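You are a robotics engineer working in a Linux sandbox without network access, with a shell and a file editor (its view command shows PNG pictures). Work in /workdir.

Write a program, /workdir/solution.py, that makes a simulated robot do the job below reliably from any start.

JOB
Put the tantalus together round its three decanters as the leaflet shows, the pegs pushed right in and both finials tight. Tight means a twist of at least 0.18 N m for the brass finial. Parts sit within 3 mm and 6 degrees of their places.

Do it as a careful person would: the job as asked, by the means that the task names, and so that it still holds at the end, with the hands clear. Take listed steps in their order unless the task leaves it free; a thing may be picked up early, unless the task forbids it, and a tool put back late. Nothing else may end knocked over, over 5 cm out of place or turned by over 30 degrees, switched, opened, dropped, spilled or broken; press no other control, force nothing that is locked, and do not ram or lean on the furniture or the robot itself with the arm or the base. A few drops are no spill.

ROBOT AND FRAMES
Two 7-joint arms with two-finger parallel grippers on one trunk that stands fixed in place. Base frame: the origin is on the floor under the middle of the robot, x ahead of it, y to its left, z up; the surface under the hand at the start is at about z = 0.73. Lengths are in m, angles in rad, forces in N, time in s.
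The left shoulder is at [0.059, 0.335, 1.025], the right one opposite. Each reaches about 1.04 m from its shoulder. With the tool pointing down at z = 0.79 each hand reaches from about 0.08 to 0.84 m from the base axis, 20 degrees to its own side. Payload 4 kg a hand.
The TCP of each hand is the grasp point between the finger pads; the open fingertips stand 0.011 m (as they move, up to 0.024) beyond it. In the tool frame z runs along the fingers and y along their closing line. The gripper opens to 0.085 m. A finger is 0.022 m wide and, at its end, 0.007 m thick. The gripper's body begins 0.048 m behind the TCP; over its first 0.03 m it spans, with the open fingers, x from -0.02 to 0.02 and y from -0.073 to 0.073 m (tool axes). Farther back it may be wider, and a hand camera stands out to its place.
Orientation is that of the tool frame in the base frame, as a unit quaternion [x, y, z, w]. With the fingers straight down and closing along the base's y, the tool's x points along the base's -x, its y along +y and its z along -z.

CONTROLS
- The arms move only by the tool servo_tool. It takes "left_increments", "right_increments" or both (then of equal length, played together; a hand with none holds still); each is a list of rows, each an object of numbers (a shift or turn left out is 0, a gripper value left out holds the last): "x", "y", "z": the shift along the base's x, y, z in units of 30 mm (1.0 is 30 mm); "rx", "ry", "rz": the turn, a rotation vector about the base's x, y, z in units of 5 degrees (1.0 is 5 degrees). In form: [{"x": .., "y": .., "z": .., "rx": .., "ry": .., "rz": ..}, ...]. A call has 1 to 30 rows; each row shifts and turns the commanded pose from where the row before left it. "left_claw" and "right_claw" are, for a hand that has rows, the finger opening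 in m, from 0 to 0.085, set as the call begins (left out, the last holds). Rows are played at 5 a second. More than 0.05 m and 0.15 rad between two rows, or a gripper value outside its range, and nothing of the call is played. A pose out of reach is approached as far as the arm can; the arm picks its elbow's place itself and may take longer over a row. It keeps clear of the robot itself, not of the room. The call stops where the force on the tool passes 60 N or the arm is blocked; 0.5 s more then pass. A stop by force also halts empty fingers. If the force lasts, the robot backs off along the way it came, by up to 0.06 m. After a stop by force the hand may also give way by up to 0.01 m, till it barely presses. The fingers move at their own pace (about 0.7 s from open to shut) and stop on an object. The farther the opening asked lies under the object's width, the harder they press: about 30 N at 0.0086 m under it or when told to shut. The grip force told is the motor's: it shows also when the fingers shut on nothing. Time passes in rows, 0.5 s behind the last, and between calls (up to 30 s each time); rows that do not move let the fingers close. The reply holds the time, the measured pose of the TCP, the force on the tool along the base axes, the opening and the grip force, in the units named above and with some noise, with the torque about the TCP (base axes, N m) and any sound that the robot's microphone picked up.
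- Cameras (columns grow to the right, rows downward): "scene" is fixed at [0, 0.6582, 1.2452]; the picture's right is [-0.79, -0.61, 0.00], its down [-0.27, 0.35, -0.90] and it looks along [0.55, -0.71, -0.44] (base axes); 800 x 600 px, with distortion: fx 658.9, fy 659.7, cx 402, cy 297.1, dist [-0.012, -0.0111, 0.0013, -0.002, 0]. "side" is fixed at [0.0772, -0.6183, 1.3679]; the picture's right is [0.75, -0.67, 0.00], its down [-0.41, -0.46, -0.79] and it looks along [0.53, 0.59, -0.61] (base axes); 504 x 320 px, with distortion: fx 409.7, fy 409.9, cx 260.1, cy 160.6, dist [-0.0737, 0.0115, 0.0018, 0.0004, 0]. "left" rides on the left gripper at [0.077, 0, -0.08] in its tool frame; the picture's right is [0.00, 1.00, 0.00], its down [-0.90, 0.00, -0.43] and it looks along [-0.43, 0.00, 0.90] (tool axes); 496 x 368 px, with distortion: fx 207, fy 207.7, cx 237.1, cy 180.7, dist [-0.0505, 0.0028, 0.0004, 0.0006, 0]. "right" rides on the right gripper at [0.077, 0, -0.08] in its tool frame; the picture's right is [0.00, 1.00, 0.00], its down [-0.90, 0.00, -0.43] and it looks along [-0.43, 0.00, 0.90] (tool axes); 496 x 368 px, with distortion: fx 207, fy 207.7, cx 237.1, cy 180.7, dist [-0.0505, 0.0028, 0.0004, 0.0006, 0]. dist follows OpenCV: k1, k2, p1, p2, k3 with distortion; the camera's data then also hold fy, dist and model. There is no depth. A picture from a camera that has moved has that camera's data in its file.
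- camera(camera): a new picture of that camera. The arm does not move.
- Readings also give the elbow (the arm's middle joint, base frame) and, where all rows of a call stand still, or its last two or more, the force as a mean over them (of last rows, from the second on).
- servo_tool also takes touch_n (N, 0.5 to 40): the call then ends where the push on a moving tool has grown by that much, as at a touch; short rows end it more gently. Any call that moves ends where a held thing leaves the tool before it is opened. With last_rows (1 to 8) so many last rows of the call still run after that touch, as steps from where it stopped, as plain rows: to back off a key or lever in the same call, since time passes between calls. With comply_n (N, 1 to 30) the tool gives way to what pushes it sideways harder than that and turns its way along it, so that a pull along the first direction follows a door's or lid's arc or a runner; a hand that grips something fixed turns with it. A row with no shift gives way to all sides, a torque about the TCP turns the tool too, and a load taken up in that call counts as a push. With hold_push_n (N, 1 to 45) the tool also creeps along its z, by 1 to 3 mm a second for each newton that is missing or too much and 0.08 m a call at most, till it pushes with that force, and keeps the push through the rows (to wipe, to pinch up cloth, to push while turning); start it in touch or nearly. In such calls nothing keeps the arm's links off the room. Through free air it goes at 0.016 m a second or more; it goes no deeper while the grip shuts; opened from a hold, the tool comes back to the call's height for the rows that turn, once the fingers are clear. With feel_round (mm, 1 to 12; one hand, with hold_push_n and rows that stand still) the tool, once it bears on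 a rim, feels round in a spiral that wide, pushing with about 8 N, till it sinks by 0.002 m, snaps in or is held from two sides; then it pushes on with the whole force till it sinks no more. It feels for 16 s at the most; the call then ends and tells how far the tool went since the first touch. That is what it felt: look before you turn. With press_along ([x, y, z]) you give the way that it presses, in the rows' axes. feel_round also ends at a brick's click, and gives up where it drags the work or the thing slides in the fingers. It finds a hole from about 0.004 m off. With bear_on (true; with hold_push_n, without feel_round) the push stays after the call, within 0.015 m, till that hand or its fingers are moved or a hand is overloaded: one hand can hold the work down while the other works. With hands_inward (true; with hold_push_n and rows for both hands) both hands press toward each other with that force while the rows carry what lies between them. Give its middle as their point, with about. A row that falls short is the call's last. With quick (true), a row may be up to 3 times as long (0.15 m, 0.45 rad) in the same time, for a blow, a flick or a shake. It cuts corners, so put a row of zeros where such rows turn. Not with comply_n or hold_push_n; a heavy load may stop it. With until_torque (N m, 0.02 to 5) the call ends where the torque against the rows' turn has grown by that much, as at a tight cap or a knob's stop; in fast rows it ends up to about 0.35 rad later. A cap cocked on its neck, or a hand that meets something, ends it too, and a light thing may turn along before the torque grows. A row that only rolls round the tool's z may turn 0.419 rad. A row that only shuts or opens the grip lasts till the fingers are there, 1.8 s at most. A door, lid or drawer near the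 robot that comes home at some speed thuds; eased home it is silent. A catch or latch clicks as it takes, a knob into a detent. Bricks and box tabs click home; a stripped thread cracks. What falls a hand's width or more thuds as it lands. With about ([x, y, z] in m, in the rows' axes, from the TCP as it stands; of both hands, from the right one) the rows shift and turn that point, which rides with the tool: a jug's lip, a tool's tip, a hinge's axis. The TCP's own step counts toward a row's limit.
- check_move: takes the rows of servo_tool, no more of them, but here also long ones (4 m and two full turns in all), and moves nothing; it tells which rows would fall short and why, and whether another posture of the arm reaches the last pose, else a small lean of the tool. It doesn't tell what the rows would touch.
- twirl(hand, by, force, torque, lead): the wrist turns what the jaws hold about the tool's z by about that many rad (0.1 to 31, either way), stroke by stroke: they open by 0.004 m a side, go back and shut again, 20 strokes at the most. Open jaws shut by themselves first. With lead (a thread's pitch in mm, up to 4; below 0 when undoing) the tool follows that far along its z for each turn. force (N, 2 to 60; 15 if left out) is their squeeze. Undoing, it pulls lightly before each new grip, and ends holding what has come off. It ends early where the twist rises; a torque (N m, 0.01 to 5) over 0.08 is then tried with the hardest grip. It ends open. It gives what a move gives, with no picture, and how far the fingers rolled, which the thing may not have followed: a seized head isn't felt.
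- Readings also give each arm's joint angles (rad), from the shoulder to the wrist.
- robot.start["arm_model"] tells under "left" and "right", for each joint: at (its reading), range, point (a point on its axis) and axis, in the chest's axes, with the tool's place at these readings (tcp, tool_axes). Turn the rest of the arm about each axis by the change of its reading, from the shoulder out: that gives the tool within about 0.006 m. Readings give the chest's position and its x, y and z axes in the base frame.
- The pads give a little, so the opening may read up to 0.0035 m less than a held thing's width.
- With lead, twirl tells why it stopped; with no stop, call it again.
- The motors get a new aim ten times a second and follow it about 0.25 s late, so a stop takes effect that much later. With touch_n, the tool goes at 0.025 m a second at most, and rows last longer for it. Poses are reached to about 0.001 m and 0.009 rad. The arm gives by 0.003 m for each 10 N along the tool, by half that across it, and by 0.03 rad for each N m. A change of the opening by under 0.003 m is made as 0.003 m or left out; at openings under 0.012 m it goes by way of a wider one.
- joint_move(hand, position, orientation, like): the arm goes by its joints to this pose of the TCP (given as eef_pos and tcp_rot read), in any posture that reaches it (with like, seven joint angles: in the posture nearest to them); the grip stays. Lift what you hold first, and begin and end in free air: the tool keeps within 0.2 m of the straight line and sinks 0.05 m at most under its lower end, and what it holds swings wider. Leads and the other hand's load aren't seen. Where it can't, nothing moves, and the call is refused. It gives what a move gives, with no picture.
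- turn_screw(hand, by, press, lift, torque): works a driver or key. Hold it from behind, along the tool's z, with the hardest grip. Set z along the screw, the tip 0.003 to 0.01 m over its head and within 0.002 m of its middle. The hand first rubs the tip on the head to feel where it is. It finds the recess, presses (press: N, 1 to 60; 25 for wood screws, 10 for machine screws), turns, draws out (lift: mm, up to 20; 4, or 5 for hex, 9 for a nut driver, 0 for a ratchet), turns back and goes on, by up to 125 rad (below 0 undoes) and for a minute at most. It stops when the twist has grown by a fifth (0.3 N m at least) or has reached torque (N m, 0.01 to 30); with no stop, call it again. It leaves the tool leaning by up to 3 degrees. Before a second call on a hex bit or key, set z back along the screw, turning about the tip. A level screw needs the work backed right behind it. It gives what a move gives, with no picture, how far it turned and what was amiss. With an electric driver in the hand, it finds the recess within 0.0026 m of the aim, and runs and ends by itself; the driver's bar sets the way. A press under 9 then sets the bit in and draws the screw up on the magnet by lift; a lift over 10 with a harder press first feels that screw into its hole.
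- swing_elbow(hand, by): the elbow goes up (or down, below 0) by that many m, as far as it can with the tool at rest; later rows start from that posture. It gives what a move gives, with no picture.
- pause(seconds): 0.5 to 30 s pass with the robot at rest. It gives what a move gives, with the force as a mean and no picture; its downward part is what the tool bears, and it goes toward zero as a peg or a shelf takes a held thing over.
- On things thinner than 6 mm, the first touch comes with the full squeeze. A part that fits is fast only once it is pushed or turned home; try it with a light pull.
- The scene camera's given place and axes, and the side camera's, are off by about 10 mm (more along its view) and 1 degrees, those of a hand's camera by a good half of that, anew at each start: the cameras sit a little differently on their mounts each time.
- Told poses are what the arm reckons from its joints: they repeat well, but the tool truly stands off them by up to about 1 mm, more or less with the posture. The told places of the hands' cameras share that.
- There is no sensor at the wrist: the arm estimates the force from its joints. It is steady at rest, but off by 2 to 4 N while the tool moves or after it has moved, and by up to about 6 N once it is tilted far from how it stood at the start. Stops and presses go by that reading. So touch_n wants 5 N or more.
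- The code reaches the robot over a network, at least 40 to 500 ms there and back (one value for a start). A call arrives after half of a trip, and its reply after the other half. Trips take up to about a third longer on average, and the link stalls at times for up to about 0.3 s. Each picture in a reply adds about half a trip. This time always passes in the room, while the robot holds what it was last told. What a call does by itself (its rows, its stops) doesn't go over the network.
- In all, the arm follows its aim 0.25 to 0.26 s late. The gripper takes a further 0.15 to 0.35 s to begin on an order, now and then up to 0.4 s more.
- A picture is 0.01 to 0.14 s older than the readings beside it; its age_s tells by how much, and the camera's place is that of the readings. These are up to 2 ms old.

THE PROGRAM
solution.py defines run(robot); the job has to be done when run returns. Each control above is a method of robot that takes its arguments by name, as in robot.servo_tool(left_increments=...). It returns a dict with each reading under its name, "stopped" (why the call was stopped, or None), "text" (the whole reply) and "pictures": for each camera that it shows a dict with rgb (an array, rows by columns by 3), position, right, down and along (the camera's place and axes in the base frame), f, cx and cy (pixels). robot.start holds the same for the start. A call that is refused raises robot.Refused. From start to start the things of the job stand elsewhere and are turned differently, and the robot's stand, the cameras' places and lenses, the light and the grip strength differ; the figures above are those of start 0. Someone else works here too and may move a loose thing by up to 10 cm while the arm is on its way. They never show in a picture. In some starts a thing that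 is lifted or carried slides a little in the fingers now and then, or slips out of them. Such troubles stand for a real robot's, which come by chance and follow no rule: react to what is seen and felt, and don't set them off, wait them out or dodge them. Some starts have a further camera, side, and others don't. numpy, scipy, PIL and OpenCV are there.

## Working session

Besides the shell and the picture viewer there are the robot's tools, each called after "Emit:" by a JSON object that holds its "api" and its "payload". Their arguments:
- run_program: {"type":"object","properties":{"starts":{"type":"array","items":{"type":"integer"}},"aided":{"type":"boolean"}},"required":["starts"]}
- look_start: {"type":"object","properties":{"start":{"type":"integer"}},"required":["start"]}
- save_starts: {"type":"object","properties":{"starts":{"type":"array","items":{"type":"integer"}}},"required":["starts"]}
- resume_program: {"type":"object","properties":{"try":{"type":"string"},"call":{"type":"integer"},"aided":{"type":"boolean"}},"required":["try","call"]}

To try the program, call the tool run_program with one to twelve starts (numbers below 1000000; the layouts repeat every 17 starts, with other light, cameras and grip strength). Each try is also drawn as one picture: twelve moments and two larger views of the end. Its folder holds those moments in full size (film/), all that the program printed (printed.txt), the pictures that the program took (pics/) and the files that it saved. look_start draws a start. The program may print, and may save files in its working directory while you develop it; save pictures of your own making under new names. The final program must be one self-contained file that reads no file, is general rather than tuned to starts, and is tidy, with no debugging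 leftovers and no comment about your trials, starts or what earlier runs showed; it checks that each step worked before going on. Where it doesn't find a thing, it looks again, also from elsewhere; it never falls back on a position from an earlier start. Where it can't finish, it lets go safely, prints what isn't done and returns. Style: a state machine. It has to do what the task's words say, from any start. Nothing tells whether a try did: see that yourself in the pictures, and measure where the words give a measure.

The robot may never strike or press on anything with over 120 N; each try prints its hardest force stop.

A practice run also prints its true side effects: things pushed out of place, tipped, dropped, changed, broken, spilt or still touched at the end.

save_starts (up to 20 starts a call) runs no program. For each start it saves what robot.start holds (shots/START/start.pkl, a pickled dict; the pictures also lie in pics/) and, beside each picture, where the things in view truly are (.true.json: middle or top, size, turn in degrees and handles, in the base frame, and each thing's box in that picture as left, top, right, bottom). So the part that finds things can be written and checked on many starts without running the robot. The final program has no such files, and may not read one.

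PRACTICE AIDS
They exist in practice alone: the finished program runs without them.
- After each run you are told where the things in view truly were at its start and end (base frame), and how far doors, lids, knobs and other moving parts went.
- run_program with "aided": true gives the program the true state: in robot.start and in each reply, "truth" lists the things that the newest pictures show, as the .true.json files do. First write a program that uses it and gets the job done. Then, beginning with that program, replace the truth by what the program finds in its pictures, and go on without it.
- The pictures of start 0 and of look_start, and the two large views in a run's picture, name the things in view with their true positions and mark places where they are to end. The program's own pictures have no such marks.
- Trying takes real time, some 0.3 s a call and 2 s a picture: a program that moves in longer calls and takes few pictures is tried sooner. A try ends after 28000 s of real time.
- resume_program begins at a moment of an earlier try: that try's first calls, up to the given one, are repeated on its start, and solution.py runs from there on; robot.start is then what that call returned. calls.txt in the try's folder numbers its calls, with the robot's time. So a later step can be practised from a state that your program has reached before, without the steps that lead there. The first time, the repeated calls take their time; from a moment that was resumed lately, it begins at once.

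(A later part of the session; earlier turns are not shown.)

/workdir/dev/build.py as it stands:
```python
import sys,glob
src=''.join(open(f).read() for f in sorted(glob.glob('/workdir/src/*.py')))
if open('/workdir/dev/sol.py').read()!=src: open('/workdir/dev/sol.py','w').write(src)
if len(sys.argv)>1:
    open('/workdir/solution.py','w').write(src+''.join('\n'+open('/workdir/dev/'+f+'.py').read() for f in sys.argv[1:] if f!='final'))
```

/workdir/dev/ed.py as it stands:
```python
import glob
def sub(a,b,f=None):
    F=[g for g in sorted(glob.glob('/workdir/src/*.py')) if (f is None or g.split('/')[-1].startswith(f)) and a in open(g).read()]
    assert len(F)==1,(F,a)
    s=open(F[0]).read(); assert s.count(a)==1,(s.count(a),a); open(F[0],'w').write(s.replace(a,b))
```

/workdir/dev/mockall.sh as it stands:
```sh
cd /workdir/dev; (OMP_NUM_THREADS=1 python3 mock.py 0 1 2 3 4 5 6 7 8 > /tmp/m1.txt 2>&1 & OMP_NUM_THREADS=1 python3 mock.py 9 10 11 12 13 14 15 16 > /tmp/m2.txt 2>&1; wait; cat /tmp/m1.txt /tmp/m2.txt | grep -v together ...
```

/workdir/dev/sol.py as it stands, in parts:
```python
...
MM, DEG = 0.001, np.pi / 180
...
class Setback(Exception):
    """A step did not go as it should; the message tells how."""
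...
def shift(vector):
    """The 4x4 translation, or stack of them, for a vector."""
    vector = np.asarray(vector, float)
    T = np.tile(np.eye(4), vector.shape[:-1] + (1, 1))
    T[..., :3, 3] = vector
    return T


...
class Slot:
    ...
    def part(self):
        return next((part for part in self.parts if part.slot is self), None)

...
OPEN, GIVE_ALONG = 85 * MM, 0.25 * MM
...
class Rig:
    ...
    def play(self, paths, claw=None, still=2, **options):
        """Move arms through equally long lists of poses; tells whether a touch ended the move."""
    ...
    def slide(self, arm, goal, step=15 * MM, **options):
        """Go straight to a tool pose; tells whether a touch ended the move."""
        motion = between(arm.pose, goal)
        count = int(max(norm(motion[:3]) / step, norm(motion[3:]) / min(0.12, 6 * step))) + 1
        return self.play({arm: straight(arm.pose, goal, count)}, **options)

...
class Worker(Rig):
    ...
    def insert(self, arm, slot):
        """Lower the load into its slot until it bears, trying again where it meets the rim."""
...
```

```bash
cd /workdir && cat src/d_paths.py; cat dev/cl.py
```

```text
# ---------------------------------------------------------------- reach and paths

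SHOULDERS = {hand: np.array([0.06, 0.335 * OUTWARD[hand], 1.025]) for hand in HANDS}
UPPER_ARM, FOREARM, WRIST = 0.4208, 0.3143, 0.3095
BERTH = 20 * MM


def reach(hand, tools):
    """For tool poses: the span from shoulder to wrist, and the forearm's direction with the elbow up."""
    span = tools[..., :3, 3] - WRIST * tools[..., :3, 2] - SHOULDERS[hand]
    length, along = norm(span, axis=-1, keepdims=True), unit(span)
    up = unit(Z - along * along[..., 2:])
    cos = np.clip((FOREARM ** 2 + length ** 2 - UPPER_ARM ** 2) / (2 * FOREARM * length), -1, 1)
    return span, along * cos - up * np.sqrt(1 - cos ** 2)


def posture(hand, tools):
    """For tool poses: the wrist's distance and bearing from the shoulder, its bend and twist."""
    span, forearm = reach(hand, tools)
    x, y, z = np.einsum("...ij,...i->j...", tools[..., :3, :3], forearm)
    return (norm(span, axis=-1), np.arctan2(span[..., 1], span[..., 0]),
            np.arccos(z.clip(-1, 1)), np.arctan2(-y, -x) % (2 * np.pi))


def skeleton(hand, tools):
    """For each tool pose, points along the arm from its shoulder to the hand's body."""
    span, forearm = reach(hand, tools)
    joints = [0 * span, span - FOREARM * forearm, span, span + 0.6 * WRIST * tools[..., :3, 2]]
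    return SHOULDERS[hand] + np.concatenate(
        [np.linspace(a, b, 10, axis=-2) for a, b in zip(joints, joints[1:])], -2)


def to_poses(states):
    """Tool poses for states: a place, a lean about two axes and a heading."""
    lean = states[..., 3:] * (1, 1, 0)
    return shift(states[..., :3]) @ turn(states[..., 5:] * Z) @ turn(lean) @ DOWN


def wound(angle, near):
    """An angle with the whole turns added that bring it nearest to another."""
    return angle + 2 * np.pi * np.round((near - angle) / (2 * np.pi))


def to_states(hand, tools, twist=None):
    """The states of tool poses, with the heading wound as the wrist is, or would be."""
    up = -tools[..., :3, 2]
    lean = unit(np.cross(Z, up)) * np.arccos(up[..., 2:].clip(-1, 1))
    level = turn(-lean) @ tools @ DOWN
    _, bearing, _, likely = posture(hand, tools)
    heading = wound(np.arctan2(level[..., 1, 0], level[..., 0, 0]),
                    bearing + (likely if twist is None else twist))
    lean = np.einsum("...ij,...i->...j", level[..., :3, :3], lean)
    return np.concatenate([tools[..., :3, 3], lean[..., :2], heading[..., None]], -1)


def leeway(hand, states):
    """How well the arm reaches states: 1 is with ease, below 0 not at all."""
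    length, bearing, bend, twist = posture(hand, to_poses(states))
    twist = wound(twist, states[..., 5] - bearing)
    return np.minimum(1, np.min([(0.728 - length) / 0.06, (length - 0.248) / 0.07,
                                 (1.98 - bend) / 0.2, (bend - 0.25) / 0.45,
                                 (168 * DEG - abs(twist - np.pi)) / (20 * DEG)], axis=0))


def headroom(spheres, tools):
    """For each tool pose, how far the spheres that it carries stay over the table."""
    return (tools[..., 2, :3] @ spheres[:, :3].T - spheres[:, 3]).min(-1) + tools[..., 2, 3] - TABLE


def gaps(spheres, tools, obstacles):
    """For each tool pose the least gap, up to BERTH, between its spheres and the obstacles."""
    centres = apply(tools, spheres[:, :3]).reshape(-1, 3)
    radii = np.tile(spheres[:, 3], len(centres) // len(spheres))
    least = np.full(len(centres), BERTH)
    lows, highs = centres.T - radii - BERTH, centres.T + radii + BERTH
    for part in obstacles:
        skin = apply(part.pose, part.shape.skin)
        near = np.flatnonzero((lows[1] < skin[:, 1].max()) & (highs[1] > skin[:, 1].min())
                              & (lows[0] < skin[:, 0].max()) & (highs[0] > skin[:, 0].min())
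                              & (lows[2] < skin[:, 2].max()))
        if len(near):
            gap = part.shape.distance(apply(inv(part.pose), centres[near])) - radii[near]
            least[near] = np.minimum(least[near], gap)
    return least.reshape(*tools.shape[:-2], len(spheres)).min(-1)


def effort(hand, tools, ways, spheres, obstacles, least_gap=2.5 * MM):
    """The cost of tool poses from which the tool is also to go by each of some shifts.

    It grows where the arm is stretched or the room is tight, and is endless where it can't be done.
    """
    ways = [np.broadcast_to(way, tools.shape[:-2] + (3,)) for way in ways]
    states = to_states(hand, tools)
    ease = np.min([leeway(hand, states + np.concatenate([way, 0 * way], -1))
                   for way in (0 * ways[0], *ways)], axis=0)
    gap = np.where((ease > 0) & (headroom(spheres, tools) > 1.5 * MM), BERTH, -1)
    for way in (0 * ways[0], *ways, *(way / 2 for way in ways)):
        fine = gap > least_gap
        if fine.any():
            gap[fine] = np.minimum(gap[fine], gaps(spheres, shift(way[fine]) @ tools[fine], obstacles))
    return np.where(gap > least_gap, 1.5 * (1 - ease) ** 2 + 2 * (1 - gap / BERTH) ** 4, np.inf)


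def waypoints(hand, start, goal):
    """States that a path between two states may go by."""
    places = [grid((0.3, 0.42, 0.54), np.arange(-0.45, 0.46, 0.15), (0.9, 1.0, 1.1))]
    for end in (start, goal, (start + goal) / 2):
        inward = unit((SHOULDERS[hand] - end[:3]) * (1, 1, 0))
        offsets = grid((0, 0.08, 0.18), (0, 0.03, 0.07, 0.12, 0.18, 0.25))
        places.append(end[:3] + offsets @ [inward, Z])
        places.append(end[:3] - np.outer((0.04, 0.1), to_poses(end)[:3, 2]))
    turns = [start[3:], goal[3:], start[3:] * Z, goal[3:] * Z, (start[3:] + goal[3:]) / 2]
    turns = np.array(turns)[np.unique(np.round(np.array(turns) * 8), axis=0, return_index=True)[1]]
    return np.array([np.r_[place, way] for place in np.vstack(places) for way in turns])


def find_path(hand, start, goal, spheres, obstacles, bounds=None):
    """The states at the corners of a quick, clear path between two states, or None.

    The path gives things a wide berth, except in the lanes that lead from and to its ends.
    It has its corners within the bounds, which are the least and the greatest x and y.
    """
    ends = np.array([start, goal])
    least_leeway = min(leeway(hand, start) - 0.02, 0)

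    def room(states):
        tools = to_poses(states)
        return np.minimum(gaps(spheres, tools, obstacles), headroom(spheres, tools))

    end_gaps = room(ends) - 1.5 * MM

    def allowed(states):
        away = stride(states[:, None] - ends)
        lane = np.maximum(end_gaps, BERTH / 2) + 0.2 * (away - 0.15).clip(0)
        wanted = np.minimum(end_gaps + 0.2 * away, lane).min(1).clip(max=BERTH)
        fine = leeway(hand, states) >= least_leeway
        if fine.any():
            fine[fine] = room(states[fine]) >= wanted[fine]
        return fine

    def joined(a, b):
        states = np.linspace(a, b, int(stride(b - a) / (12 * MM)) + 3)
        return allowed(states[2::5]).all() and allowed(states).all()

    if joined(*ends):
        return ends
    if not allowed(ends[1:]).all():
        return None
    nodes = waypoints(hand, *ends)
    if bounds is not None:
        nodes[:, :2] = nodes[:, :2].clip(np.minimum(bounds[0], ends[:, :2].min(0) - BERTH),
                                         np.maximum(bounds[1], ends[:, :2].max(0) + BERTH))
    nodes = nodes[allowed(nodes)]
    for way in (1, -1) if end_gaps[0] <= end_gaps[1] else (-1, 1):
        path = link_up(np.vstack([ends[::way], nodes]), joined)
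        if path is not None:
            return path[::way]
    return None


def link_up(nodes, joined):
    """A short chain of joined states from the first of some to the second, or None."""
    steps = nodes[:, None] - nodes
    costs = np.hypot(norm(steps[..., :3], axis=-1), 0.25 * norm(steps[..., 3:], axis=-1)) + 0.1
    np.fill_diagonal(costs, 0)
    spent, came_from = {0: 0.0}, {}
    offers = np.full(costs.shape, np.inf)
    offers[0, 2:] = costs[0, 2:] + 1.3 * costs[2:, 1]
    for _ in range(800):
        i, j = np.unravel_index(offers.argmin(), offers.shape)
        if np.isinf(offers[i, j]):
            break
        offers[i, j] = np.inf
        if joined(nodes[i], nodes[j]):
            spent[j], came_from[j] = spent[i] + costs[i, j], i
            offers[j] = spent[j] + costs[j] + 1.3 * costs[:, 1]
            offers[:, list(spent)] = np.inf
            if j == 1:
                chain = [1]
                while chain[0]:
                    chain.insert(0, came_from[chain[0]])
                return nodes[chain]
    return None
import sys
L=[l.split() for l in open(f'/workdir/runs/{sys.argv[1]}/calls.txt')]
print('twirls',[L[i][0] for i,l in enumerate(L) if l[-1]=='twirl'],'joint',[l[0] for l in L if l[-1]=='joint_move'])
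if len(sys.argv)>2:
    from rv import *
    P=picfiles('/workdir/runs/'+sys.argv[1]); out=[]
    for n,f in P.items():
        if int(sys.argv[2])<=n<=int(sys.argv[3]):
            h='left' if 'left' in f else 'right'; C=camera_pose(json.load(open(f[:-4]+'.json')))
            T=C@turn(X*-0.4451)@np.eye(4); z=C[:3,2]*0.903-C[:3,1]*0.43; x=-C[:3,2]*0.43-C[:3,1]*0.903
            out.append(f"{n}{h[0]}{np.int_((C[:3,3]-0.077*x+0.08*z)/MM)}".replace('  ',' ').replace('[ ','['))
    print(' '.join(out))
```

```bash
cd /workdir/dev && cat > /tmp/p1.py <<'E'
import sys; sys.path.insert(0,'/workdir/dev')
from ed import sub
sub('''        bears = (self.slide(arm, goal, 4 * MM, touch_n=7)
                 or self.slide(arm, shift(-6 * MM * Z) @ goal, 2 * MM, touch_n=7))
        self.play({arm: []}, still=3)
        if arm.force[2] - free > 5:
            self.slide(arm, shift(Z * GIVE_ALONG * (arm.force[2] - free - 3)) @ arm.pose)
        return bears
''','''        touched = (self.slide(arm, goal, 4 * MM, touch_n=7)
                   or self.slide(arm, shift(-6 * MM * Z) @ goal, 2 * MM, touch_n=7))
        self.play({arm: []}, still=3)
        force = arm.force[2] - free
        if force > 5:
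            self.slide(arm, shift(Z * GIVE_ALONG * (force - 3)) @ arm.pose)
        return touched or force > 5
''')
sub('''        if arm.folded:
            raise Setback(f"the {arm.hand} wrist has folded over on the way")
''','''        if arm.folded:
            part.tried[leg.hand, leg.hold] += 4
            raise Setback(f"the {arm.hand} wrist has folded over on the way")
''')
E
python3 /tmp/p1.py && cd /workdir && python3 dev/build.py && time (bash dev/mockall.sh | grep -v "{}$"); diff -r src backup/src_038 | head -40
```

```text
diff -r src/f_robot.py backup/src_038/f_robot.py
129,130c129,130
<         touched = (self.slide(arm, goal, 4 * MM, touch_n=7)
<                    or self.slide(arm, shift(-6 * MM * Z) @ goal, 2 * MM, touch_n=7))
---
>         bears = (self.slide(arm, goal, 4 * MM, touch_n=7)
>                  or self.slide(arm, shift(-6 * MM * Z) @ goal, 2 * MM, touch_n=7))
132,135c132,134
<         force = arm.force[2] - free
<         if force > 5:
<             self.slide(arm, shift(Z * GIVE_ALONG * (force - 3)) @ arm.pose)
<         return touched or force > 5
---
>         if arm.force[2] - free > 5:
>             self.slide(arm, shift(Z * GIVE_ALONG * (arm.force[2] - free - 3)) @ arm.pose)
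>         return bears
diff -r src/g_skills.py backup/src_038/g_skills.py
192d191
<             part.tried[leg.hand, leg.hold] += 4
real	3m38.892s
user	6m27.051s
sys	0m14.154s
```

```bash
cd /workdir && cat src/a_geometry.py
```

```text
"""Put the tantalus together round its three decanters.

The hand cameras find the parts by their colours and shapes, a planner picks grips and
clear paths, and a state machine works through the steps of the leaflet.
"""
import copy
import functools
import itertools
from collections import Counter, namedtuple

import cv2
import numpy as np
from scipy.linalg import block_diag
from scipy.spatial.transform import Rotation

MM, DEG = 0.001, np.pi / 180
TABLE = 0.73
X, Y, Z = np.eye(3)
HANDS = ("left", "right")
OUTWARD = {"left": 1, "right": -1}


class Setback(Exception):
    """A step did not go as it should; the message tells how."""


class Blocked(Setback):
    """An arm did not get on."""


# ---------------------------------------------------------------- frames

def turn(vector):
    """The 4x4 rotation, or stack of them, for a rotation vector."""
    vector = np.asarray(vector, float)
    T = np.tile(np.eye(4), vector.shape[:-1] + (1, 1))
    T.reshape(-1, 4, 4)[:, :3, :3] = Rotation.from_rotvec(vector.reshape(-1, 3)).as_matrix()
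    return T


def shift(vector):
    """The 4x4 translation, or stack of them, for a vector."""
    vector = np.asarray(vector, float)
    T = np.tile(np.eye(4), vector.shape[:-1] + (1, 1))
    T[..., :3, 3] = vector
    return T


def moved(T, motion):
    """A pose shifted by motion[:3] and turned by motion[3:] about its own origin."""
    result = turn(motion[3:]) @ T
    result[:3, 3] = T[:3, 3] + motion[:3]
    return result


def between(A, B):
    """The shift and the turn that lead from pose A to pose B."""
    return np.r_[B[:3, 3] - A[:3, 3], Rotation.from_matrix(B[:3, :3] @ A[:3, :3].T).as_rotvec()]


def apply(T, points):
    """Points carried by a pose, or by each pose of a stack."""
    return points @ np.swapaxes(T[..., :3, :3], -1, -2) + T[..., None, :3, 3]


def unit(vector):
    return vector / (np.linalg.norm(vector, axis=-1, keepdims=True) + 1e-12)


def grid(*axes):
    return np.stack(np.meshgrid(*axes, indexing="ij"), -1).reshape(-1, len(axes))


inv, norm = np.linalg.inv, np.linalg.norm
UPRIGHT, DOWN = np.eye(4), turn(Y * np.pi)


# ---------------------------------------------------------------- shapes
# An edge sample is a point, its tangent and the normals of the two faces that meet there.
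# A solid is a box (centre, half sizes) whose upright corners are rounded by a radius.

def line(a, b, face, other, pitch=6 * MM):
    count = int(np.clip(norm(b - a) / pitch, 2, 24))
    along = np.linspace(0, 1, 2 * count + 1)[1::2, None]
    return np.c_[a + along * (b - a), np.tile(np.r_[unit(b - a), face, other], (count, 1))]


def block_edges(centre, half):
    edges = []
    for i, a, b in itertools.product(range(3), (1, -1), (1, -1)):
        along, one, two = np.roll(np.eye(3), -i, 0) * [[0.92], [a], [b]]
        middle = centre + half * (one + two)
        edges.append(line(middle - half * along, middle + half * along, one, two))
    return np.vstack(edges)


def rounded(edges, radii, eye):
    """Edge samples moved to where they show to an eye once the edges are rounded."""
    out = edges[:, 6:9] + edges[:, 9:12]
    axes = edges[:, :3] - radii * out
    grazing = unit(np.cross(edges[:, 3:6], eye - axes))
    side = (grazing * out).sum(1, keepdims=True)
    normals = np.where(abs(side) > 1, grazing * np.sign(side), unit(out))
    return np.c_[axes + radii * normals, edges[:, 3:]]


def window(centre, u, v):
    """The rim of a rectangle of half sides u and v in a face whose normal is u x v."""
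    centre, u, v = (np.array(a, float) * MM for a in (centre, u, v))
    face = unit(np.cross(u, v))
    return np.vstack([line(centre + a - 0.85 * b, centre + a + 0.85 * b, face, face)
                      for a, b in ((u, v), (-u, v), (v, u), (-v, u))])


def ring(centre, radius, face=Z):
    """A level circle that shows from the side of the given face."""
    angles = np.linspace(0, 2 * np.pi, int(np.clip(radius * 1.2, 10, 24)), endpoint=False)
    out = np.c_[np.cos(angles), np.sin(angles), 0 * angles]
    faces = np.tile(face, (len(out), 2))
    return np.c_[(np.array(centre) + radius * out) * MM, np.cross(Z, out), faces]


def carried(T, edges):
    turned = edges.reshape(-1, 4, 3) @ T[:3, :3].T
    turned[:, 0] += T[:3, 3]
    return turned.reshape(-1, 12)


def hoops(T, heights, radii, count):
    """Points on circles round the z axis of a pose."""
    angles = np.linspace(0, 2 * np.pi, count, endpoint=False)
    return apply(T, np.vstack([np.c_[r * np.cos(angles), r * np.sin(angles), z + 0 * angles]
                               for z, r in zip(heights, radii)]))


def outline(clouds, eye):
    """The common outline, as seen from eye, of convex bodies that are given by their points."""
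    ahead = unit(np.vstack(clouds).mean(0) - eye)
    across = unit(np.cross(ahead, (0.36, 0.48, 0.8)))
    sheet = np.c_[across, np.cross(ahead, across)]
    pieces, walls = [], []
    for points in clouds:
        flat = (points - eye) @ sheet / ((points - eye) @ ahead)[:, None]
        hull = cv2.convexHull((flat * 1000).astype(np.float32), returnPoints=False)[:, 0]
        corners, middle = points[np.r_[hull, hull[0]]], points.mean(0)
        steps = np.diff(corners, axis=0)
        out = unit(np.cross(steps, corners[1:] - eye))
        out *= np.sign(out @ (eye - middle))[:, None]
        seen = np.r_[0, np.cumsum(norm(np.diff(unit(corners - eye), axis=0), axis=1))]
        count = int(np.clip(seen[-1] * norm(middle - eye) / (3 * MM), 20, 60))
        at = np.linspace(0, seen[-1], count, endpoint=False)
        k = np.searchsorted(seen, at, "right") - 1
        P = corners[k] + steps[k] * ((at - seen[k]) / (seen[k + 1] - seen[k]))[:, None]
        back = unit(eye - P)
        pieces.append(np.c_[P, np.cross(back, out[k]), unit(out[k] + back), unit(out[k] - back)])
        walls.append(out)
    for i, j in itertools.permutations(range(len(clouds)), 2):
        pieces[i] = pieces[i][((pieces[i][:, :3] - eye) @ walls[j].T).max(1) > 0.3 * MM]
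    return np.vstack(pieces)


def solid_distance(points, solids):
    """Signed distances from points (..., 3) to solids (n, 7) in the same frame."""
    q = np.abs(points[..., None, :] - solids[:, :3]) - solids[:, 3:6]
    qx, qy = q[..., 0] + solids[:, 6], q[..., 1] + solids[:, 6]
    side = (np.hypot(np.maximum(qx, 0), np.maximum(qy, 0))
            + np.minimum(np.maximum(qx, qy), 0) - solids[:, 6])
    end = q[..., 2]
    return np.hypot(np.maximum(side, 0), np.maximum(end, 0)) + np.minimum(np.maximum(side, end), 0)


class Shape:
    """A part's form in mm: blocks (centre, size), convex turned pieces and marks on faces.

    holes (x, y, radius, height of the floor) are sunk into the first block, and the edges
    of the last are rounded by fillet. rests lists how the part can lie on a level top,
    as turns from upright: first the usual way, then one that will do for a stop.
    """

    def __init__(self, blocks=(), turned=(), marks=(), holes=(), fillet=0, rests=((0, 0, 0),)):
        self.round, self.holes = not blocks, np.reshape(holes, (-1, 4)) * MM
        marks = [*marks, *(ring((x, y, blocks[0][1][2]), radius) for x, y, radius, _ in holes)]
        self.blocks = [(np.array(c) * MM, np.array(size) * MM / 2) for c, size in blocks]
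        self.turned = [(T, np.array(profile) * MM) for T, profile in turned]
        self.clouds = [hoops(T, *profile.T, 48) for T, profile in self.turned]
        edges = [np.zeros((0, 12)), *marks, *(block_edges(*block) for block in self.blocks)]
        self.fixed_edges = np.vstack(edges)
        self.fillets = np.zeros((len(self.fixed_edges), 1))
        self.fillets[-len(edges[-1]):] = fillet * MM
        solids = [np.r_[centre, half, 0] for centre, half in self.blocks]
        for T, profile in self.turned:
            for (z0, r0), (z1, r1) in zip(profile, profile[1:]):
                slices = max(1, round(abs(r1 - r0) / (4 * MM)))
                for at in (np.arange(slices) + 0.5) / slices:
                    r = r0 + at * (r1 - r0)
                    half = np.abs(T[:3, :3] @ (r, r, (z1 - z0) / slices / 2))
                    centre = T[:3, 3] + T[:3, 2] * (z0 + at * (z1 - z0))
                    solids.append(np.r_[centre, half, r * round(abs(T[2, 2]))])
        self.solids = np.array(solids)
        self.low = (self.solids[:, :3] - self.solids[:, 3:6]).min(0)
        self.high = (self.solids[:, :3] + self.solids[:, 3:6]).max(0)
        self.middle, self.half = (self.low + self.high) / 2, (self.high - self.low) / 2
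        self.skin = self.skin_points()
        self.spins = turn(np.outer(np.arange(0, 360, 15 if self.round else 180) * DEG, Z))
        self.rests = [turn(np.array(vector) * DEG) for vector in rests]
        for T in self.rests:
            T[:3, 3] = -T[:3, :3] @ self.middle
            T[2, 3] -= apply(T, self.skin)[:, 2].min()

    def skin_points(self):
        points = [block_edges(*block)[::2, :3] for block in self.blocks]
        points += [centre + half * grid(*[(-1, 1)] * 3) for centre, half in self.blocks]
        for T, profile in self.turned:
            heights = np.union1d(profile[:, 0], np.arange(*profile[[0, -1], 0], 20 * MM))
            points.append(hoops(T, heights, np.interp(heights, *profile.T), 8))
        return np.vstack(points)

    def distance(self, points):
        gap = solid_distance(points, self.solids).min(-1)
        for x, y, radius, floor in self.holes:
            inside = radius - np.hypot(points[..., 0] - x, points[..., 1] - y)
            gap = np.maximum(gap, np.minimum(inside, points[..., 2] - floor))
        return gap

    @functools.cache
    def probes(self, colour):
        """Points that show the part's colour, and points close by that should not."""
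        points = np.random.default_rng(0).uniform(self.low - 0.015, self.high + 0.015, (20000, 3))
        gap = self.distance(points)
        for x, y, radius, _ in self.holes:
            gap[norm(points[:, :2] - (x, y), axis=1) < radius] = 9 * MM
        inside = points[gap < -min(3 * MM, self.half.min() / 4)]
        around = points[abs(gap - 9 * MM) < 4 * MM]
        if colour == "seam":
            inside = self.fixed_edges[self.fixed_edges[:, 2] > self.high[2] - MM, :3]
            around = np.vstack([inside * (0.6, 0.3, 1), inside * (1.5, 1.25, 1)])
        if colour == "paper":
            inside = grid([0], np.linspace(-0.2, 0.2, 41), (0.008, 0.018, 0.04))
            around = np.vstack([inside[::3] - (0.012, 0, 0.012), grid([0], (-0.22, 0.22), [0.01] * 10)])
        return inside[:160], around[:200]

    def like(self, pose, model):
        """A pose spun about the part's axis, as far as that changes nothing, to be like another."""
        R = pose[:3, :3].T @ model[:3, :3]
        angle = np.arctan2(R[1, 0] - R[0, 1], R[0, 0] + R[1, 1])
        return pose @ turn(Z * (angle if self.round else np.pi * round(angle / np.pi)))

    def spheres(self, frame=UPRIGHT, radius=0.0):
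        """The skin as spheres, in a frame that is given in the part's own."""
        return np.c_[apply(inv(frame), self.skin), np.full(len(self.skin), radius)]

    def edges(self, eye):
        """The edge samples for an eye at the given place in the part's frame."""
        edges = rounded(self.fixed_edges, self.fillets, eye)
        return np.vstack([edges, outline(self.clouds, eye)]) if self.clouds else edges


PLINTH_TOP, PLINTH_FRONT, POCKET_FLOOR, POCKET_PITCH = 34 * MM, 47.5 * MM, 20 * MM, 72 * MM
POST_SPAN, PEG_HEIGHT, PEG_HEAD, PEG_LENGTH = 128 * MM, 19.5 * MM, 16 * MM, 88 * MM
TENON, POST_TOP, STUD_TOP, BAR_THICK = 27 * MM, 186 * MM, 211 * MM, 13.5 * MM
NECK_TOP, PLUG = 134 * MM, 17 * MM

PLINTH = Shape(
    blocks=[((0, 0, 16.85), (303.6, 94.7, 33.7))],
    holes=[(x, 0, 30.5, 20) for x in (-72, 0, 72)],
    marks=[*(window((x, 0, 33.7), (9.9, 0, 0), (0, 18.9, 0)) for x in (-128, 128)),
           *(window((x, -47.4, 19.5), (3.9, 0, 0), (0, 0, 3.9)) for x in (-128, 128)),
           window((0, -47.4, 17.5), (45, 0, 0), (0, 0, 8))])
POST = Shape(
    blocks=[((0, 0, 13.7), (17.6, 36.2, 26.6)), ((0, 0, 106.5), (26, 46, 159))],
    turned=[(UPRIGHT, [(186, 2.9), (210.5, 2.9)])],
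    marks=[window((0, y, 12.5), (3.9, 0, 0), (0, 0, -3.9 * np.sign(y))) for y in (-18, 18)],
    fillet=2.8, rests=[(90, 0, 0), (0, 90, 0)])
BAR = Shape(
    blocks=[((0, 0, 6.75), (292, 37.5, 13.5))],
    turned=[(shift(Z * 49.7 * MM) @ turn(Y * np.pi / 2), [(-34, 5.8), (34, 5.8)]),
            *((shift(X * x * MM), [(13.5, 5.8), (40, 5.8)]) for x in (-45, 45))],
    holes=[(x, 0, 4, -4) for x in (-128, 128)],
    rests=[(0, 0, 0), (90, 0, 0), (109, 0, 0)])
PEG = Shape(
    turned=[(UPRIGHT, [(0, 6.4), (1.2, 7.6), (14.8, 7.6)]),
            (UPRIGHT, [(14.8, 3.45), (84, 3.45), (87.7, 2)])],
    rests=[(0, 93.6, 0)])
PEG_PAIR = Shape(turned=[(shift(Y * y * MM), profile / MM) for y in (0, 56) for _, profile in PEG.turned])
DECANTER = Shape(
    turned=[(UPRIGHT, [(0, 28), (3, 28.8), (83, 28.8), (107, 14.4)]),
            (UPRIGHT, [(107, 14.4), (134, 14.4)])],
    marks=[ring((0, 0, 134), 10.5)],
    rests=[(0, 0, 0), (0, 90, 0)])
STOPPER = Shape(
    turned=[(UPRIGHT, [(0, 7.8), (18, 9.1)]), (UPRIGHT, [(18, 12.5), (21, 12.5)]),
            (UPRIGHT, [(22, 5), (32, 14.5), (43.5, 14.5), (52, 7.8)])],
    rests=[(0, 0, 0), (0, 86, 0), (0, 115, 0), (0, 180, 0)])
FINIAL = Shape(
    turned=[(UPRIGHT, [(0, 9), (6.4, 9)]), (UPRIGHT, [(6.4, 13), (16.8, 13), (20.5, 8.9)]),
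            (UPRIGHT, [(20.5, 7.8), (26, 2.9)])],
    marks=[ring((0, 0, 20.5), 7.8), ring((0, 0, 0), 9, -Z), ring((0, 0, 0), 3.3, -Z)],
    rests=[(0, 0, 0), (0, 90, 0), (0, 139, 0), (0, 180, 0)])
PEG_REST = Shape(blocks=[((0, 0, 8.9), (59.4, 99.4, 17.8))],
                 marks=[window((0, y, 17.8), (29.7, 0, 0), (0, 3.5, 0)) for y in (-28, 28)])
RACK = Shape(blocks=[((0, 0, 12.8), (49.5, 169.5, 25.6))],
             holes=[(0, y, 10, 15) for y in (-55, 0, 55)])
LEAFLET = Shape(blocks=[((0, 0, 163), (4, 420, 326))], rests=[(0, 36, 0)])
LAMPS = Shape(blocks=[((520, -870, 470), (330, 360, 340))])
HAND = Shape(
    blocks=[((0, 0, -8), (24, 70, 64)), ((0, 0, -65), (44, 146, 70)), ((70, 0, -125), (60, 90, 90))],
    turned=[(UPRIGHT, [(-360, 50), (-90, 50)])])


class Part:
    """A thing on the table: its pose is in the base frame, None as long as it is not found.

    dropped_in lists the poses, on the plinth, that it takes if it falls into the slot it is bound for.
    """

    def __init__(self, name, shape, colour=None, pose=None):
        self.name, self.shape, self.colour, self.pose = name, shape, colour, pose
        self.sure, self.slot = False, None
        self.tried, self.snags, self.dropped_in = Counter(), 0, []

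    @property
    def centre(self):
        return apply(self.pose, self.shape.middle)[0]


def tip_reach(width):
    """How far the fingertips stand beyond the TCP: they swing forward as the jaws shut."""
    return min(np.sqrt(0.05715 ** 2 - (width / 2 - 0.0049) ** 2) - 0.032, 0.0243)


@functools.lru_cache(64)
def hand_spheres(width):
    """The hand at an opening as spheres (x, y, z, radius) in the tool frame."""
    w, tip = width / MM / 2, tip_reach(width) / MM
    elbow = -63 - 24 * width / 0.085
    finger = [(x, w + 3.6, tip - s, 3.8) for x in (-7.2, 0, 7.2) for s in (3.8, 11, 19, 27, 34)]
    finger += [(x, w + y, tip - s, r) for x in (-6, 6)
               for y, s, r in ((7.5, 24, 5), (10, 33, 7), (15, 42, 8), (24, 51, 9))]
    for at in (0.25, 0.5, 0.75, 1):
        finger += [(x, (w + 25) * (1 - at) + 60 * at, (tip - 51) * (1 - at) + elbow * at, 12)
                   for x in (-5, 5)]
    for at in (0.05, 0.35, 0.65):
        finger += [(x, (w + 8) * (1 - at) + 13 * at, (tip - 45) * (1 - at) - 77 * at, 7)
                   for x in (-13, 13)]
    side = finger + [(14, 13, -57, 8), (-14, 13, -57, 8), (0, 18, -69, 21), (0, 42, -82, 21),
                     (82, 9, -95, 19), (-41, 9, -94, 17), (-41, 9, -108, 17), (58, 28, -149, 20)]
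    body = [(0, 0, -z, 42) for z in (118, 145, 175, 205)] + [(0, 0, -z, 52) for z in (255, 310)]
    body += [(52, 0, -112, 12), (60, 0, -149, 20)]
    return np.array(side + [(x, -y, z, r) for x, y, z, r in side] + body) * MM
```

```bash
cd /workdir && cat src/c_search.py
```

```text
# ---------------------------------------------------------------- finding the parts

CORNER, CELL, CELLS = np.array([0.1, -0.9, TABLE]), np.array([5, 5, 8]) * MM, (220, 300, 19)
FLOOR = (CORNER + CELL * grid(*map(np.arange, CELLS[:2]), [0])).reshape(*CELLS[:2], 3)


def to_cells(points):
    """The indices of the floor cells under points."""
    cells = np.round((points[..., :2] - CORNER[:2]) / CELL[:2]).astype(int)
    return tuple(np.moveaxis(cells.clip(0, np.array(CELLS[:2]) - 1), -1, 0))


def footprints(parts):
    """The mask of the floor cells that lie under parts."""
    mask = np.zeros(CELLS[:2], np.uint8)
    for part in parts:
        rows, columns = to_cells(apply(part.pose, part.shape.skin))
        cv2.fillConvexPoly(mask, cv2.convexHull(np.c_[columns, rows].astype(np.int32)), 1)
    return mask


def table_light(views):
    """The colour of the lit table top, which fills most of the space ahead of the robot."""
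    points = grid(np.arange(0.5, 0.7, 0.01), np.arange(-0.5, 0.2, 0.01), [TABLE])
    found = []
    for view in views:
        pixels = view.project(points)
        found.append(view.sample(view.light, pixels[None])[0][view.shows(points, pixels)])
    found = np.vstack(found)
    return np.median(found[found[:, 1] >= np.median(found[:, 1])], axis=0)


class Volume:
    """Cells over the table, each with how far the views agree that it shows each colour."""

    def __init__(self, views):
        self.cells = np.zeros((len(COLOURS), *CELLS), np.float16)
        for k in range(CELLS[2]):
            layer = FLOOR + Z * k * CELL[2]
            total = sum(view.sample(view.colours, view.project(layer), cv2.INTER_NEAREST)
                        / np.float32(255) for view in views)
            self.cells[..., k] = np.moveaxis(total[..., :-1] / (total[..., -1:] + 0.3), -1, 0)

    def table_top(self):
        """The mask of the floor cells where the table is bare, and two opposite corners of it."""
        seen = self.cells[COLOURS.index("table"), :, :, 0].astype(np.float32)
        bare = cv2.morphologyEx((seen > 0.6).astype(np.uint8), cv2.MORPH_OPEN, np.ones((5, 5)))
        _, labels = cv2.connectedComponents(cv2.dilate(bare, np.ones((9, 9))))
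        bare *= labels == np.bincount(labels[bare > 0], minlength=1).argmax()
        rows = cv2.morphologyEx(bare, cv2.MORPH_OPEN, np.ones((13, 13))).any(1)
        places = FLOOR[rows][:, seen[rows].sum(0) > rows.sum() / 4, :2]
        if not places.size:
            raise Setback("the table is not in view")
        return bare, np.array([places[0, 0], places[-1, -1]])

    def take_out(self, part):
        """Empty the cells that a known part accounts for."""
        near = norm(FLOOR[..., :2] - part.centre[:2], axis=-1) < norm(part.shape.half) + 0.01
        points = FLOOR[near][:, None] + np.outer(np.arange(CELLS[2]) * CELL[2], Z)
        free = part.shape.distance(apply(inv(part.pose), points)) > 4 * MM
        self.cells[COLOURS.index(part.colour)][near] *= free

    def candidates(self, part, rest, places, count):
        """Poses, at some of the places, in which the part fills cells of its colour and no others."""
        cells = self.cells[COLOURS.index(part.colour)].astype(np.float32)
        strides = np.array(cells.strides) // cells.itemsize
        reach = np.ones([2 * int(part.shape.half.min() / CELL[0] + 1) + 1] * 2)
        low = cv2.dilate(cells[..., :7].max(-1), reach) > 0.2
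        places = places[(cells[..., 12] > 0.15 if part.shape is LEAFLET else low)[to_cells(places)]]
        starts = np.round((places - CORNER) / CELL).astype(int) @ strides

        def scores(which, probes):
            filled, spilt = (cells.take(starts[which, None] + p, mode="clip") for p in probes)
            return filled.mean(1) - spilt.mean(1)

        points = [apply(rest, p) for p in part.shape.probes(part.colour)]
        points = [p[(p[:, 2] > -3 * MM) & (p[:, 2] < 0.14)] for p in points]
        ways = int(np.clip(norm(points[0][:, :2], axis=1).max() / (2 * MM), 16, 90))
        found, chosen = [], []
        for heading in headings(part.shape, rest, ways):
            probes = [np.round(apply(heading, p) / CELL).astype(int) @ strides for p in points]
            best = np.argsort(-scores(slice(None), [p[::7] for p in probes]))[:150]
            found += [(score, places[k], heading @ rest) for score, k in zip(scores(best, probes), best)]
        for score, place, way in sorted(found, key=lambda entry: -entry[0])[:1500]:
            if score > 0.08 and len(chosen) < count and not any(
                    norm(p - place) < 0.02 and w[:, 2] @ way[:, 2] > 0 for p, w in chosen):
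                chosen.append((place, way))
        return [shift(place) @ way for place, way in chosen]


def headings(shape, rest, count):
    """Turns about the vertical; a round part that stands on end needs but one."""
    count = 1 if shape.round and abs(rest[2, 2]) > 0.99 else count
    return turn(np.outer(np.arange(count) * 2 * np.pi / count, Z))


def agreement(part, pose, views, others):
    """How much of what the views show of a part, taken to be at a pose, has its colour."""
    points = apply(pose, part.shape.probes(part.colour)[0])
    total = np.zeros(len(COLOURS) + 1)
    for view in views:
        pixels = view.project(points)
        seen = view.shows(points, pixels, others)
        total += view.sample(view.colours, pixels[None], cv2.INTER_NEAREST)[0][seen].sum(0) / 255
    return total[COLOURS.index(part.colour)] / (total[-1] + 2)


def lying(shape, pose):
    """A pose turned about the part's axis so that its y is level, where that changes nothing."""
    if not shape.round:
        return pose
    level = np.cross(Z, pose[:3, 2]) if abs(pose[2, 2]) < 0.99 else Y - pose[:3, 2] * pose[1, 2]
    result = pose.copy()
    result[:3, :2] = np.c_[np.cross(unit(level), pose[:3, 2]), unit(level)]
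    return result


def at_rest(shape, pose):
    """The nearest pose in which the shape rests on the table."""
    pose = lying(shape, pose)
    rests = [rest @ spin for rest in shape.rests for spin in (UPRIGHT, turn(Z * np.pi))]
    rest = max(rests, key=lambda T: T[2, :3] @ pose[2, :3])
    level = pose[:3, :3] @ rest[:3, :3].T
    heading = np.arctan2(level[1, 0] - level[0, 1], level[0, 0] + level[1, 1])
    return shift([*apply(pose, shape.middle)[0, :2], TABLE]) @ turn(Z * heading) @ rest


def resting(shape, pose):
    """Whether a pose is one in which the shape rests on the table."""
    return stride(between(shape.like(at_rest(shape, pose), pose), pose)) < MM


def slid(shape, pose, shifts):
    """A pose shifted level along the shape's length, by each of some amounts."""
    return shift(np.outer(shifts, pose[:3, shape.half.argmax()] * (1, 1, 0))) @ pose


def stride(steps):
    """How far any point of a hand or a part moves, roughly, for shifts and turns."""
    return norm(steps[..., :3], axis=-1) + 0.15 * norm(steps[..., 3:], axis=-1)


ORDER = ("green", "red", "blue")
FLAT_TOPPED = (PLINTH, RACK, PEG_REST)
IN_GROOVE = shift(np.array([-47, 0, 16.3]) * MM) @ turn(Y * np.pi / 2)
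GROOVES = [turn(Z * way) @ shift(Y * y * MM) @ IN_GROOVE for way in (0, np.pi) for y in (-28, 28)]
FOUND, FARTHEST = 0.35, 0.95
SLIDE_MARGINS = {POST: 0.08, BAR: 0.08, PEG: 0.12, DECANTER: 0.1, FINIAL: 0.16}
WAYS_TO_LIE = {STOPPER: 8, FINIAL: 16}


def area_round(point, radius):
    return norm(FLOOR[..., :2] - point[:2], axis=-1) < radius


class World:
    """What is known of the table and of the things on it."""

    def __init__(self):
        self.plinth, self.bar = Part("plinth", PLINTH, "wood"), Part("bar", BAR, "wood")
        self.posts = [Part("post", POST, "wood") for _ in range(2)]
        self.pegs = [Part("peg", PEG, "brass") for _ in range(2)]
        self.finials = [Part("finial", FINIAL, "brass") for _ in range(2)]
        self.decanters = [Part(f"{colour} decanter", DECANTER, colour) for colour in ORDER]
        self.stoppers = [Part(f"{colour} stopper", STOPPER, colour) for colour in ORDER]
        self.peg_rest, self.lamps = Part("peg rest", PEG_REST, "seam"), Part("wall lamps", LAMPS, "brass")
        self.fixtures = [Part("leaflet", LEAFLET, "paper"), Part("rack", RACK, "seam"), self.peg_rest, self.lamps]
        self.pieces = [self.bar, *self.posts, *self.decanters, *self.stoppers,
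                       *self.pegs, *self.finials]
        self.parts = [self.plinth, *self.fixtures, *self.pieces]
        self.table, self.top = np.zeros(CELLS[:2], np.uint8), np.zeros((0, 2))

    def note_table(self, bare, corners):
        """Add to what is known of the table: the mask of its free cells and its corners.

        The wall lamps that overhang it are counted from its near left corner.
        """
        corners = np.vstack([self.top, corners])
        self.top = np.array([corners.min(0), corners.max(0)])
        self.table |= bare & self.over_table(FLOOR, 0.01)
        self.put(self.lamps, shift([*self.top.diagonal(), TABLE]))

    def over_table(self, points, margin):
        return ((points[..., :2] > self.top[0] - margin) & (points[..., :2] < self.top[1] + margin)).all(-1)

    def around(self, *left_out):
        """The things whose place is known, but for some; a plinth in doubt counts where it was."""
        return [part for part in self.parts if part not in left_out
                and (part.sure or (part is self.plinth and part.pose is not None))]

    def lost(self, among):
        return [part for part in among if not part.sure and not part.slot]

    def loose(self):
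        return [part for part in self.pieces if part.sure and not part.slot]

    def clearance(self, parts):
        """For each floor cell, the distance to parts, to unknown things and to the table's rim."""
        free = np.pad(self.table & self.over_table(FLOOR, -0.01) & (1 - footprints(parts)), 1)
        return cv2.distanceTransform(free, cv2.DIST_L2, 5)[1:-1, 1:-1] * CELL[0]

    def ground(self, area):
        """The places in an area where a thing could lie: on the table, and on other things."""
        heights = np.where(self.over_table(FLOOR, 0.005), 0.0, -1.0)
        for part in self.around():
            near = footprints([part]) > 0
            local = apply(inv(part.pose), FLOOR[near] + 5 * MM * Z)
            top = np.full(len(local), part.shape.high[2] if part.shape in FLAT_TOPPED else -1)
            for x, y, radius, floor in part.shape.holes if part is self.plinth else ():
                top[norm(local[:, :2] - (x, y), axis=1) < radius] = floor
            covered = (part.shape.distance(local) < 0) | (part.shape is LEAFLET)
            heights[near] = np.where(covered, top, heights[near])
        places = FLOOR + heights[..., None] * Z
        return places[area & (heights == 0)], places[area & (heights > 0)]

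    def put(self, part, pose):
        """Note a part's pose; what is fitted to the plinth goes with it."""
        for rider in self.pieces if part is self.plinth else ():
            if rider.slot:
                rider.pose = pose @ inv(part.pose) @ rider.pose
        part.pose, part.sure = pose, True

    def best_views(self, part, pose, views):
        """The five views that show a part at a pose best, of those that show a good deal of it."""
        points, others = apply(pose, part.shape.probes(part.colour)[0][::4]), self.around(part)
        shown = {view: view.shows(points, view.project(points), others).mean() for view in views}
        return sorted((view for view in views if shown[view] > 0.15),
                      key=lambda view: -shown[view] / norm(view.pose[:3, 3] - points.mean(0)))[:5]

    def refit(self, part, pose, views, reach=8, firmness=LEVEL, mounts=()):
        """Fit a part from a pose on; gives the new pose and how well it matches, up to 1."""
        others = self.around(part)
        flat = firmness is LEVEL and resting(part.shape, pose)
        pose, share = fit_edges(views, part.shape, pose, firmness, others, reach, mounts)
        pose = at_rest(part.shape, pose) if flat else lying(part.shape, pose)
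        enough = 0.25 if part.colour == "seam" else 0.67
        return pose, share * np.sqrt(min(1, agreement(part, pose, views, others) / enough))

    def follow_up(self, part, views, near=LEVEL, far=LEVEL):
        """Fit a part where it is thought to be or, if that matches clearly better, farther off.

        Cut glass shows so many edges that a free fit matches it almost anywhere, while the
        outline of a decanter shows only in part. A long part that has been shifted along
        itself still half matches where it was.
        """
        def wide_fit(start):
            return self.refit(part, self.refit(part, start, views, 16, far)[0], views, 3, far)

        margin = 0.08 if far is LEVEL else 0.35 if part.colour in ORDER else 0.18
        fits = [(*self.refit(part, part.pose, views, 3, near), 0), (*wide_fit(part.pose), margin)]
        if far is LEVEL and part.colour == "wood" and fits[1][1] < 0.75:
            fits += [(*wide_fit(start), 0.2) for start in slid(part.shape, part.pose, np.linspace(-0.1, 0.1, 12))]
        pose, quality, _ = max(fits, key=lambda fit: fit[1] - fit[2])
        return part.shape.like(pose, part.pose), quality * (1.5 if part.shape is DECANTER else 1)

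    def follow_load(self, part, view, taken_at):
        """The pose of a part in the fingers: where it was, or slid down between the pads.

        It may have slid as the tool stands now, as it stood at the taking, or on the way.
        A finial is so small that a grip a little off its middle counts too.
        """
        firmness = doubt(HELD_WOOD if part.colour == "wood" else HELD, view.tool)
        ups = [view.tool[:3, :3] @ unit(tool[2, :3] * (1, 0, 1)) for tool in (view.tool, taken_at)]
        ups = ups[:1] if ups[0] @ ups[1] > 0.9 else [*ups, unit(sum(ups))]
        across = [view.tool[:3, 0], -view.tool[:3, 0]] if part.shape is FINIAL else []
        slides = [*itertools.product((1.5, 3, 4.5), across + ups), *itertools.product(range(6, 40, 2), ups)]
        best, best_merit = part.pose, FOUND
        for sag, up in [(0, Z), *slides]:
            if sag > 10 and best_merit > 0.6:
                break
            pose, quality = self.refit(part, shift(-sag * MM * up) @ part.pose, [view], 3, firmness)
            merit = quality - (SLIDE_MARGINS[part.shape] + 0.007 * sag if sag else 0)
            if merit > best_merit:
                best, best_merit = pose if sag or part.shape is not DECANTER else part.pose, merit
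        if part.shape is PEG and view.tool[:3, 0] @ best[:3, 2] < 0 and view.width > 12 * MM:
            pose, quality = fit_tip(view, best)
            best = pose if quality > 0.6 else best
        return part.shape.like(best, part.pose)

    def find_upright(self, part, pose, views):
        """Note just where a post or a decanter stands in the plinth, if the views show that."""
        if part.shape is DECANTER:
            pose, quality = fit_mouth(views, pose, self.around(part))
        else:
            pose, quality = fit_edges(views, POST, pose, STANDING, self.around(part), 4)
        if quality > (0.25 if part.shape is DECANTER else 0.4):
            part.pose = pose

    def reorient(self, part, views):
        """Try every way in which a part can lie where it was found; gives how well the best matches."""
        height = max(0, apply(part.pose, part.shape.skin)[:, 2].min() - TABLE)
        place = shift([*part.centre[:2], TABLE + height * (height > 4 * MM)])
        fits = [self.refit(part, part.pose, views)]
        if part.shape in WAYS_TO_LIE:
            rough = [self.refit(part, place @ heading @ rest, views, 13) for rest in part.shape.rests
                     for heading in headings(part.shape, rest, WAYS_TO_LIE[part.shape])]
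            fits += [self.refit(part, pose, views) for pose, _ in sorted(rough, key=lambda fit: -fit[1])[:4]]
        pose = max(fits, key=lambda fit: fit[1])[0]
        level = self.refit(part, pose, views, 4)
        propped = self.refit(part, self.refit(part, pose, views, 6, PROPPED)[0], views, 4, PROPPED)
        part.pose, quality = propped if propped[1] > level[1] + 0.1 else level
        part.sure = quality > FOUND
        return quality

    def guesses(self, part, volume, area):
        """Poses that a part may be in, with their odds, the likeliest kinds first."""
        on_table, raised = self.ground(area & (part.shape is LEAFLET or FLOOR[..., 0] < FARTHEST))
        if part.shape is PEG and self.peg_rest.sure:
            yield from ((1.2, self.peg_rest.pose @ groove) for groove in GROOVES)
        if part is self.peg_rest:
            pairs = volume.candidates(Part("pegs", PEG_PAIR, "brass"), IN_GROOVE, on_table, 5)
            yield from ((1.2, pair @ inv(GROOVES[0])) for pair in pairs)
        if part.pose is not None:
            yield 1, part.pose
            yield from ((1, self.plinth.pose @ pose) for pose in part.dropped_in)
        usual, *unusual = part.shape.rests
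        kinds = [(1, usual, on_table, 5), *((0.75, rest, on_table, 3) for rest in unusual)]
        if part in self.pieces:
            kinds += [(0.65, rest, raised, 2) for rest in part.shape.rests]
        for odds, rest, places, count in kinds:
            yield from ((odds, pose) for pose in volume.candidates(part, rest, places, count))

    def search(self, wanted, views, volume, area=True):
        """Look for parts in an area, or all over the table; those that are found become sure."""
        for part in self.around():
            volume.take_out(part)
        for part in wanted:
            odds, pose = self.best_guess(part, self.guesses(part, volume, area), views)
            if odds and part.shape in (POST, BAR, PEG, PEG_REST, RACK):
                middle = shift(apply(pose, part.shape.middle)[0])
                ways, shifts = (pose, middle @ turn(Z * np.pi) @ inv(middle) @ pose), np.arange(-2, 3) * 11 * MM
                rivals = [(odds, start) for way in ways for start in slid(part.shape, way, shifts)]
                odds, pose = self.best_guess(part, rivals, views)
            if odds:
                self.put(part, part.shape.like(pose, turn(Z * -np.pi / 2)) if part is self.plinth else pose)
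                volume.take_out(part)

    def best_guess(self, part, guesses, views):
        """The odds and the fitted pose of the guess that matches best; odds of 0 if none does."""
        best, best_merit = (0, None), 0
        for odds, pose in guesses:
            if best_merit > 0.8 * odds and odds < min(1, best[0]):
                break
            near = self.best_views(part, pose, views)
            for pixels in (8, 8, 4):
                pose, quality = self.refit(part, pose, near, pixels)
            if quality > FOUND and odds * quality > best_merit and self.has_room(part, pose):
                best, best_merit = (odds, pose), odds * quality
        return best

    def has_room(self, part, pose):
        """Whether a part could be at a pose: over the table, and not within another part."""
        points = apply(pose, part.shape.probes(part.colour)[0])
        return self.over_table(points.mean(0), 0.01) and all(
            (other.shape.distance(apply(inv(other.pose), points)) < -MM).mean() < 0.15
            for other in self.around(part, self.peg_rest))
```

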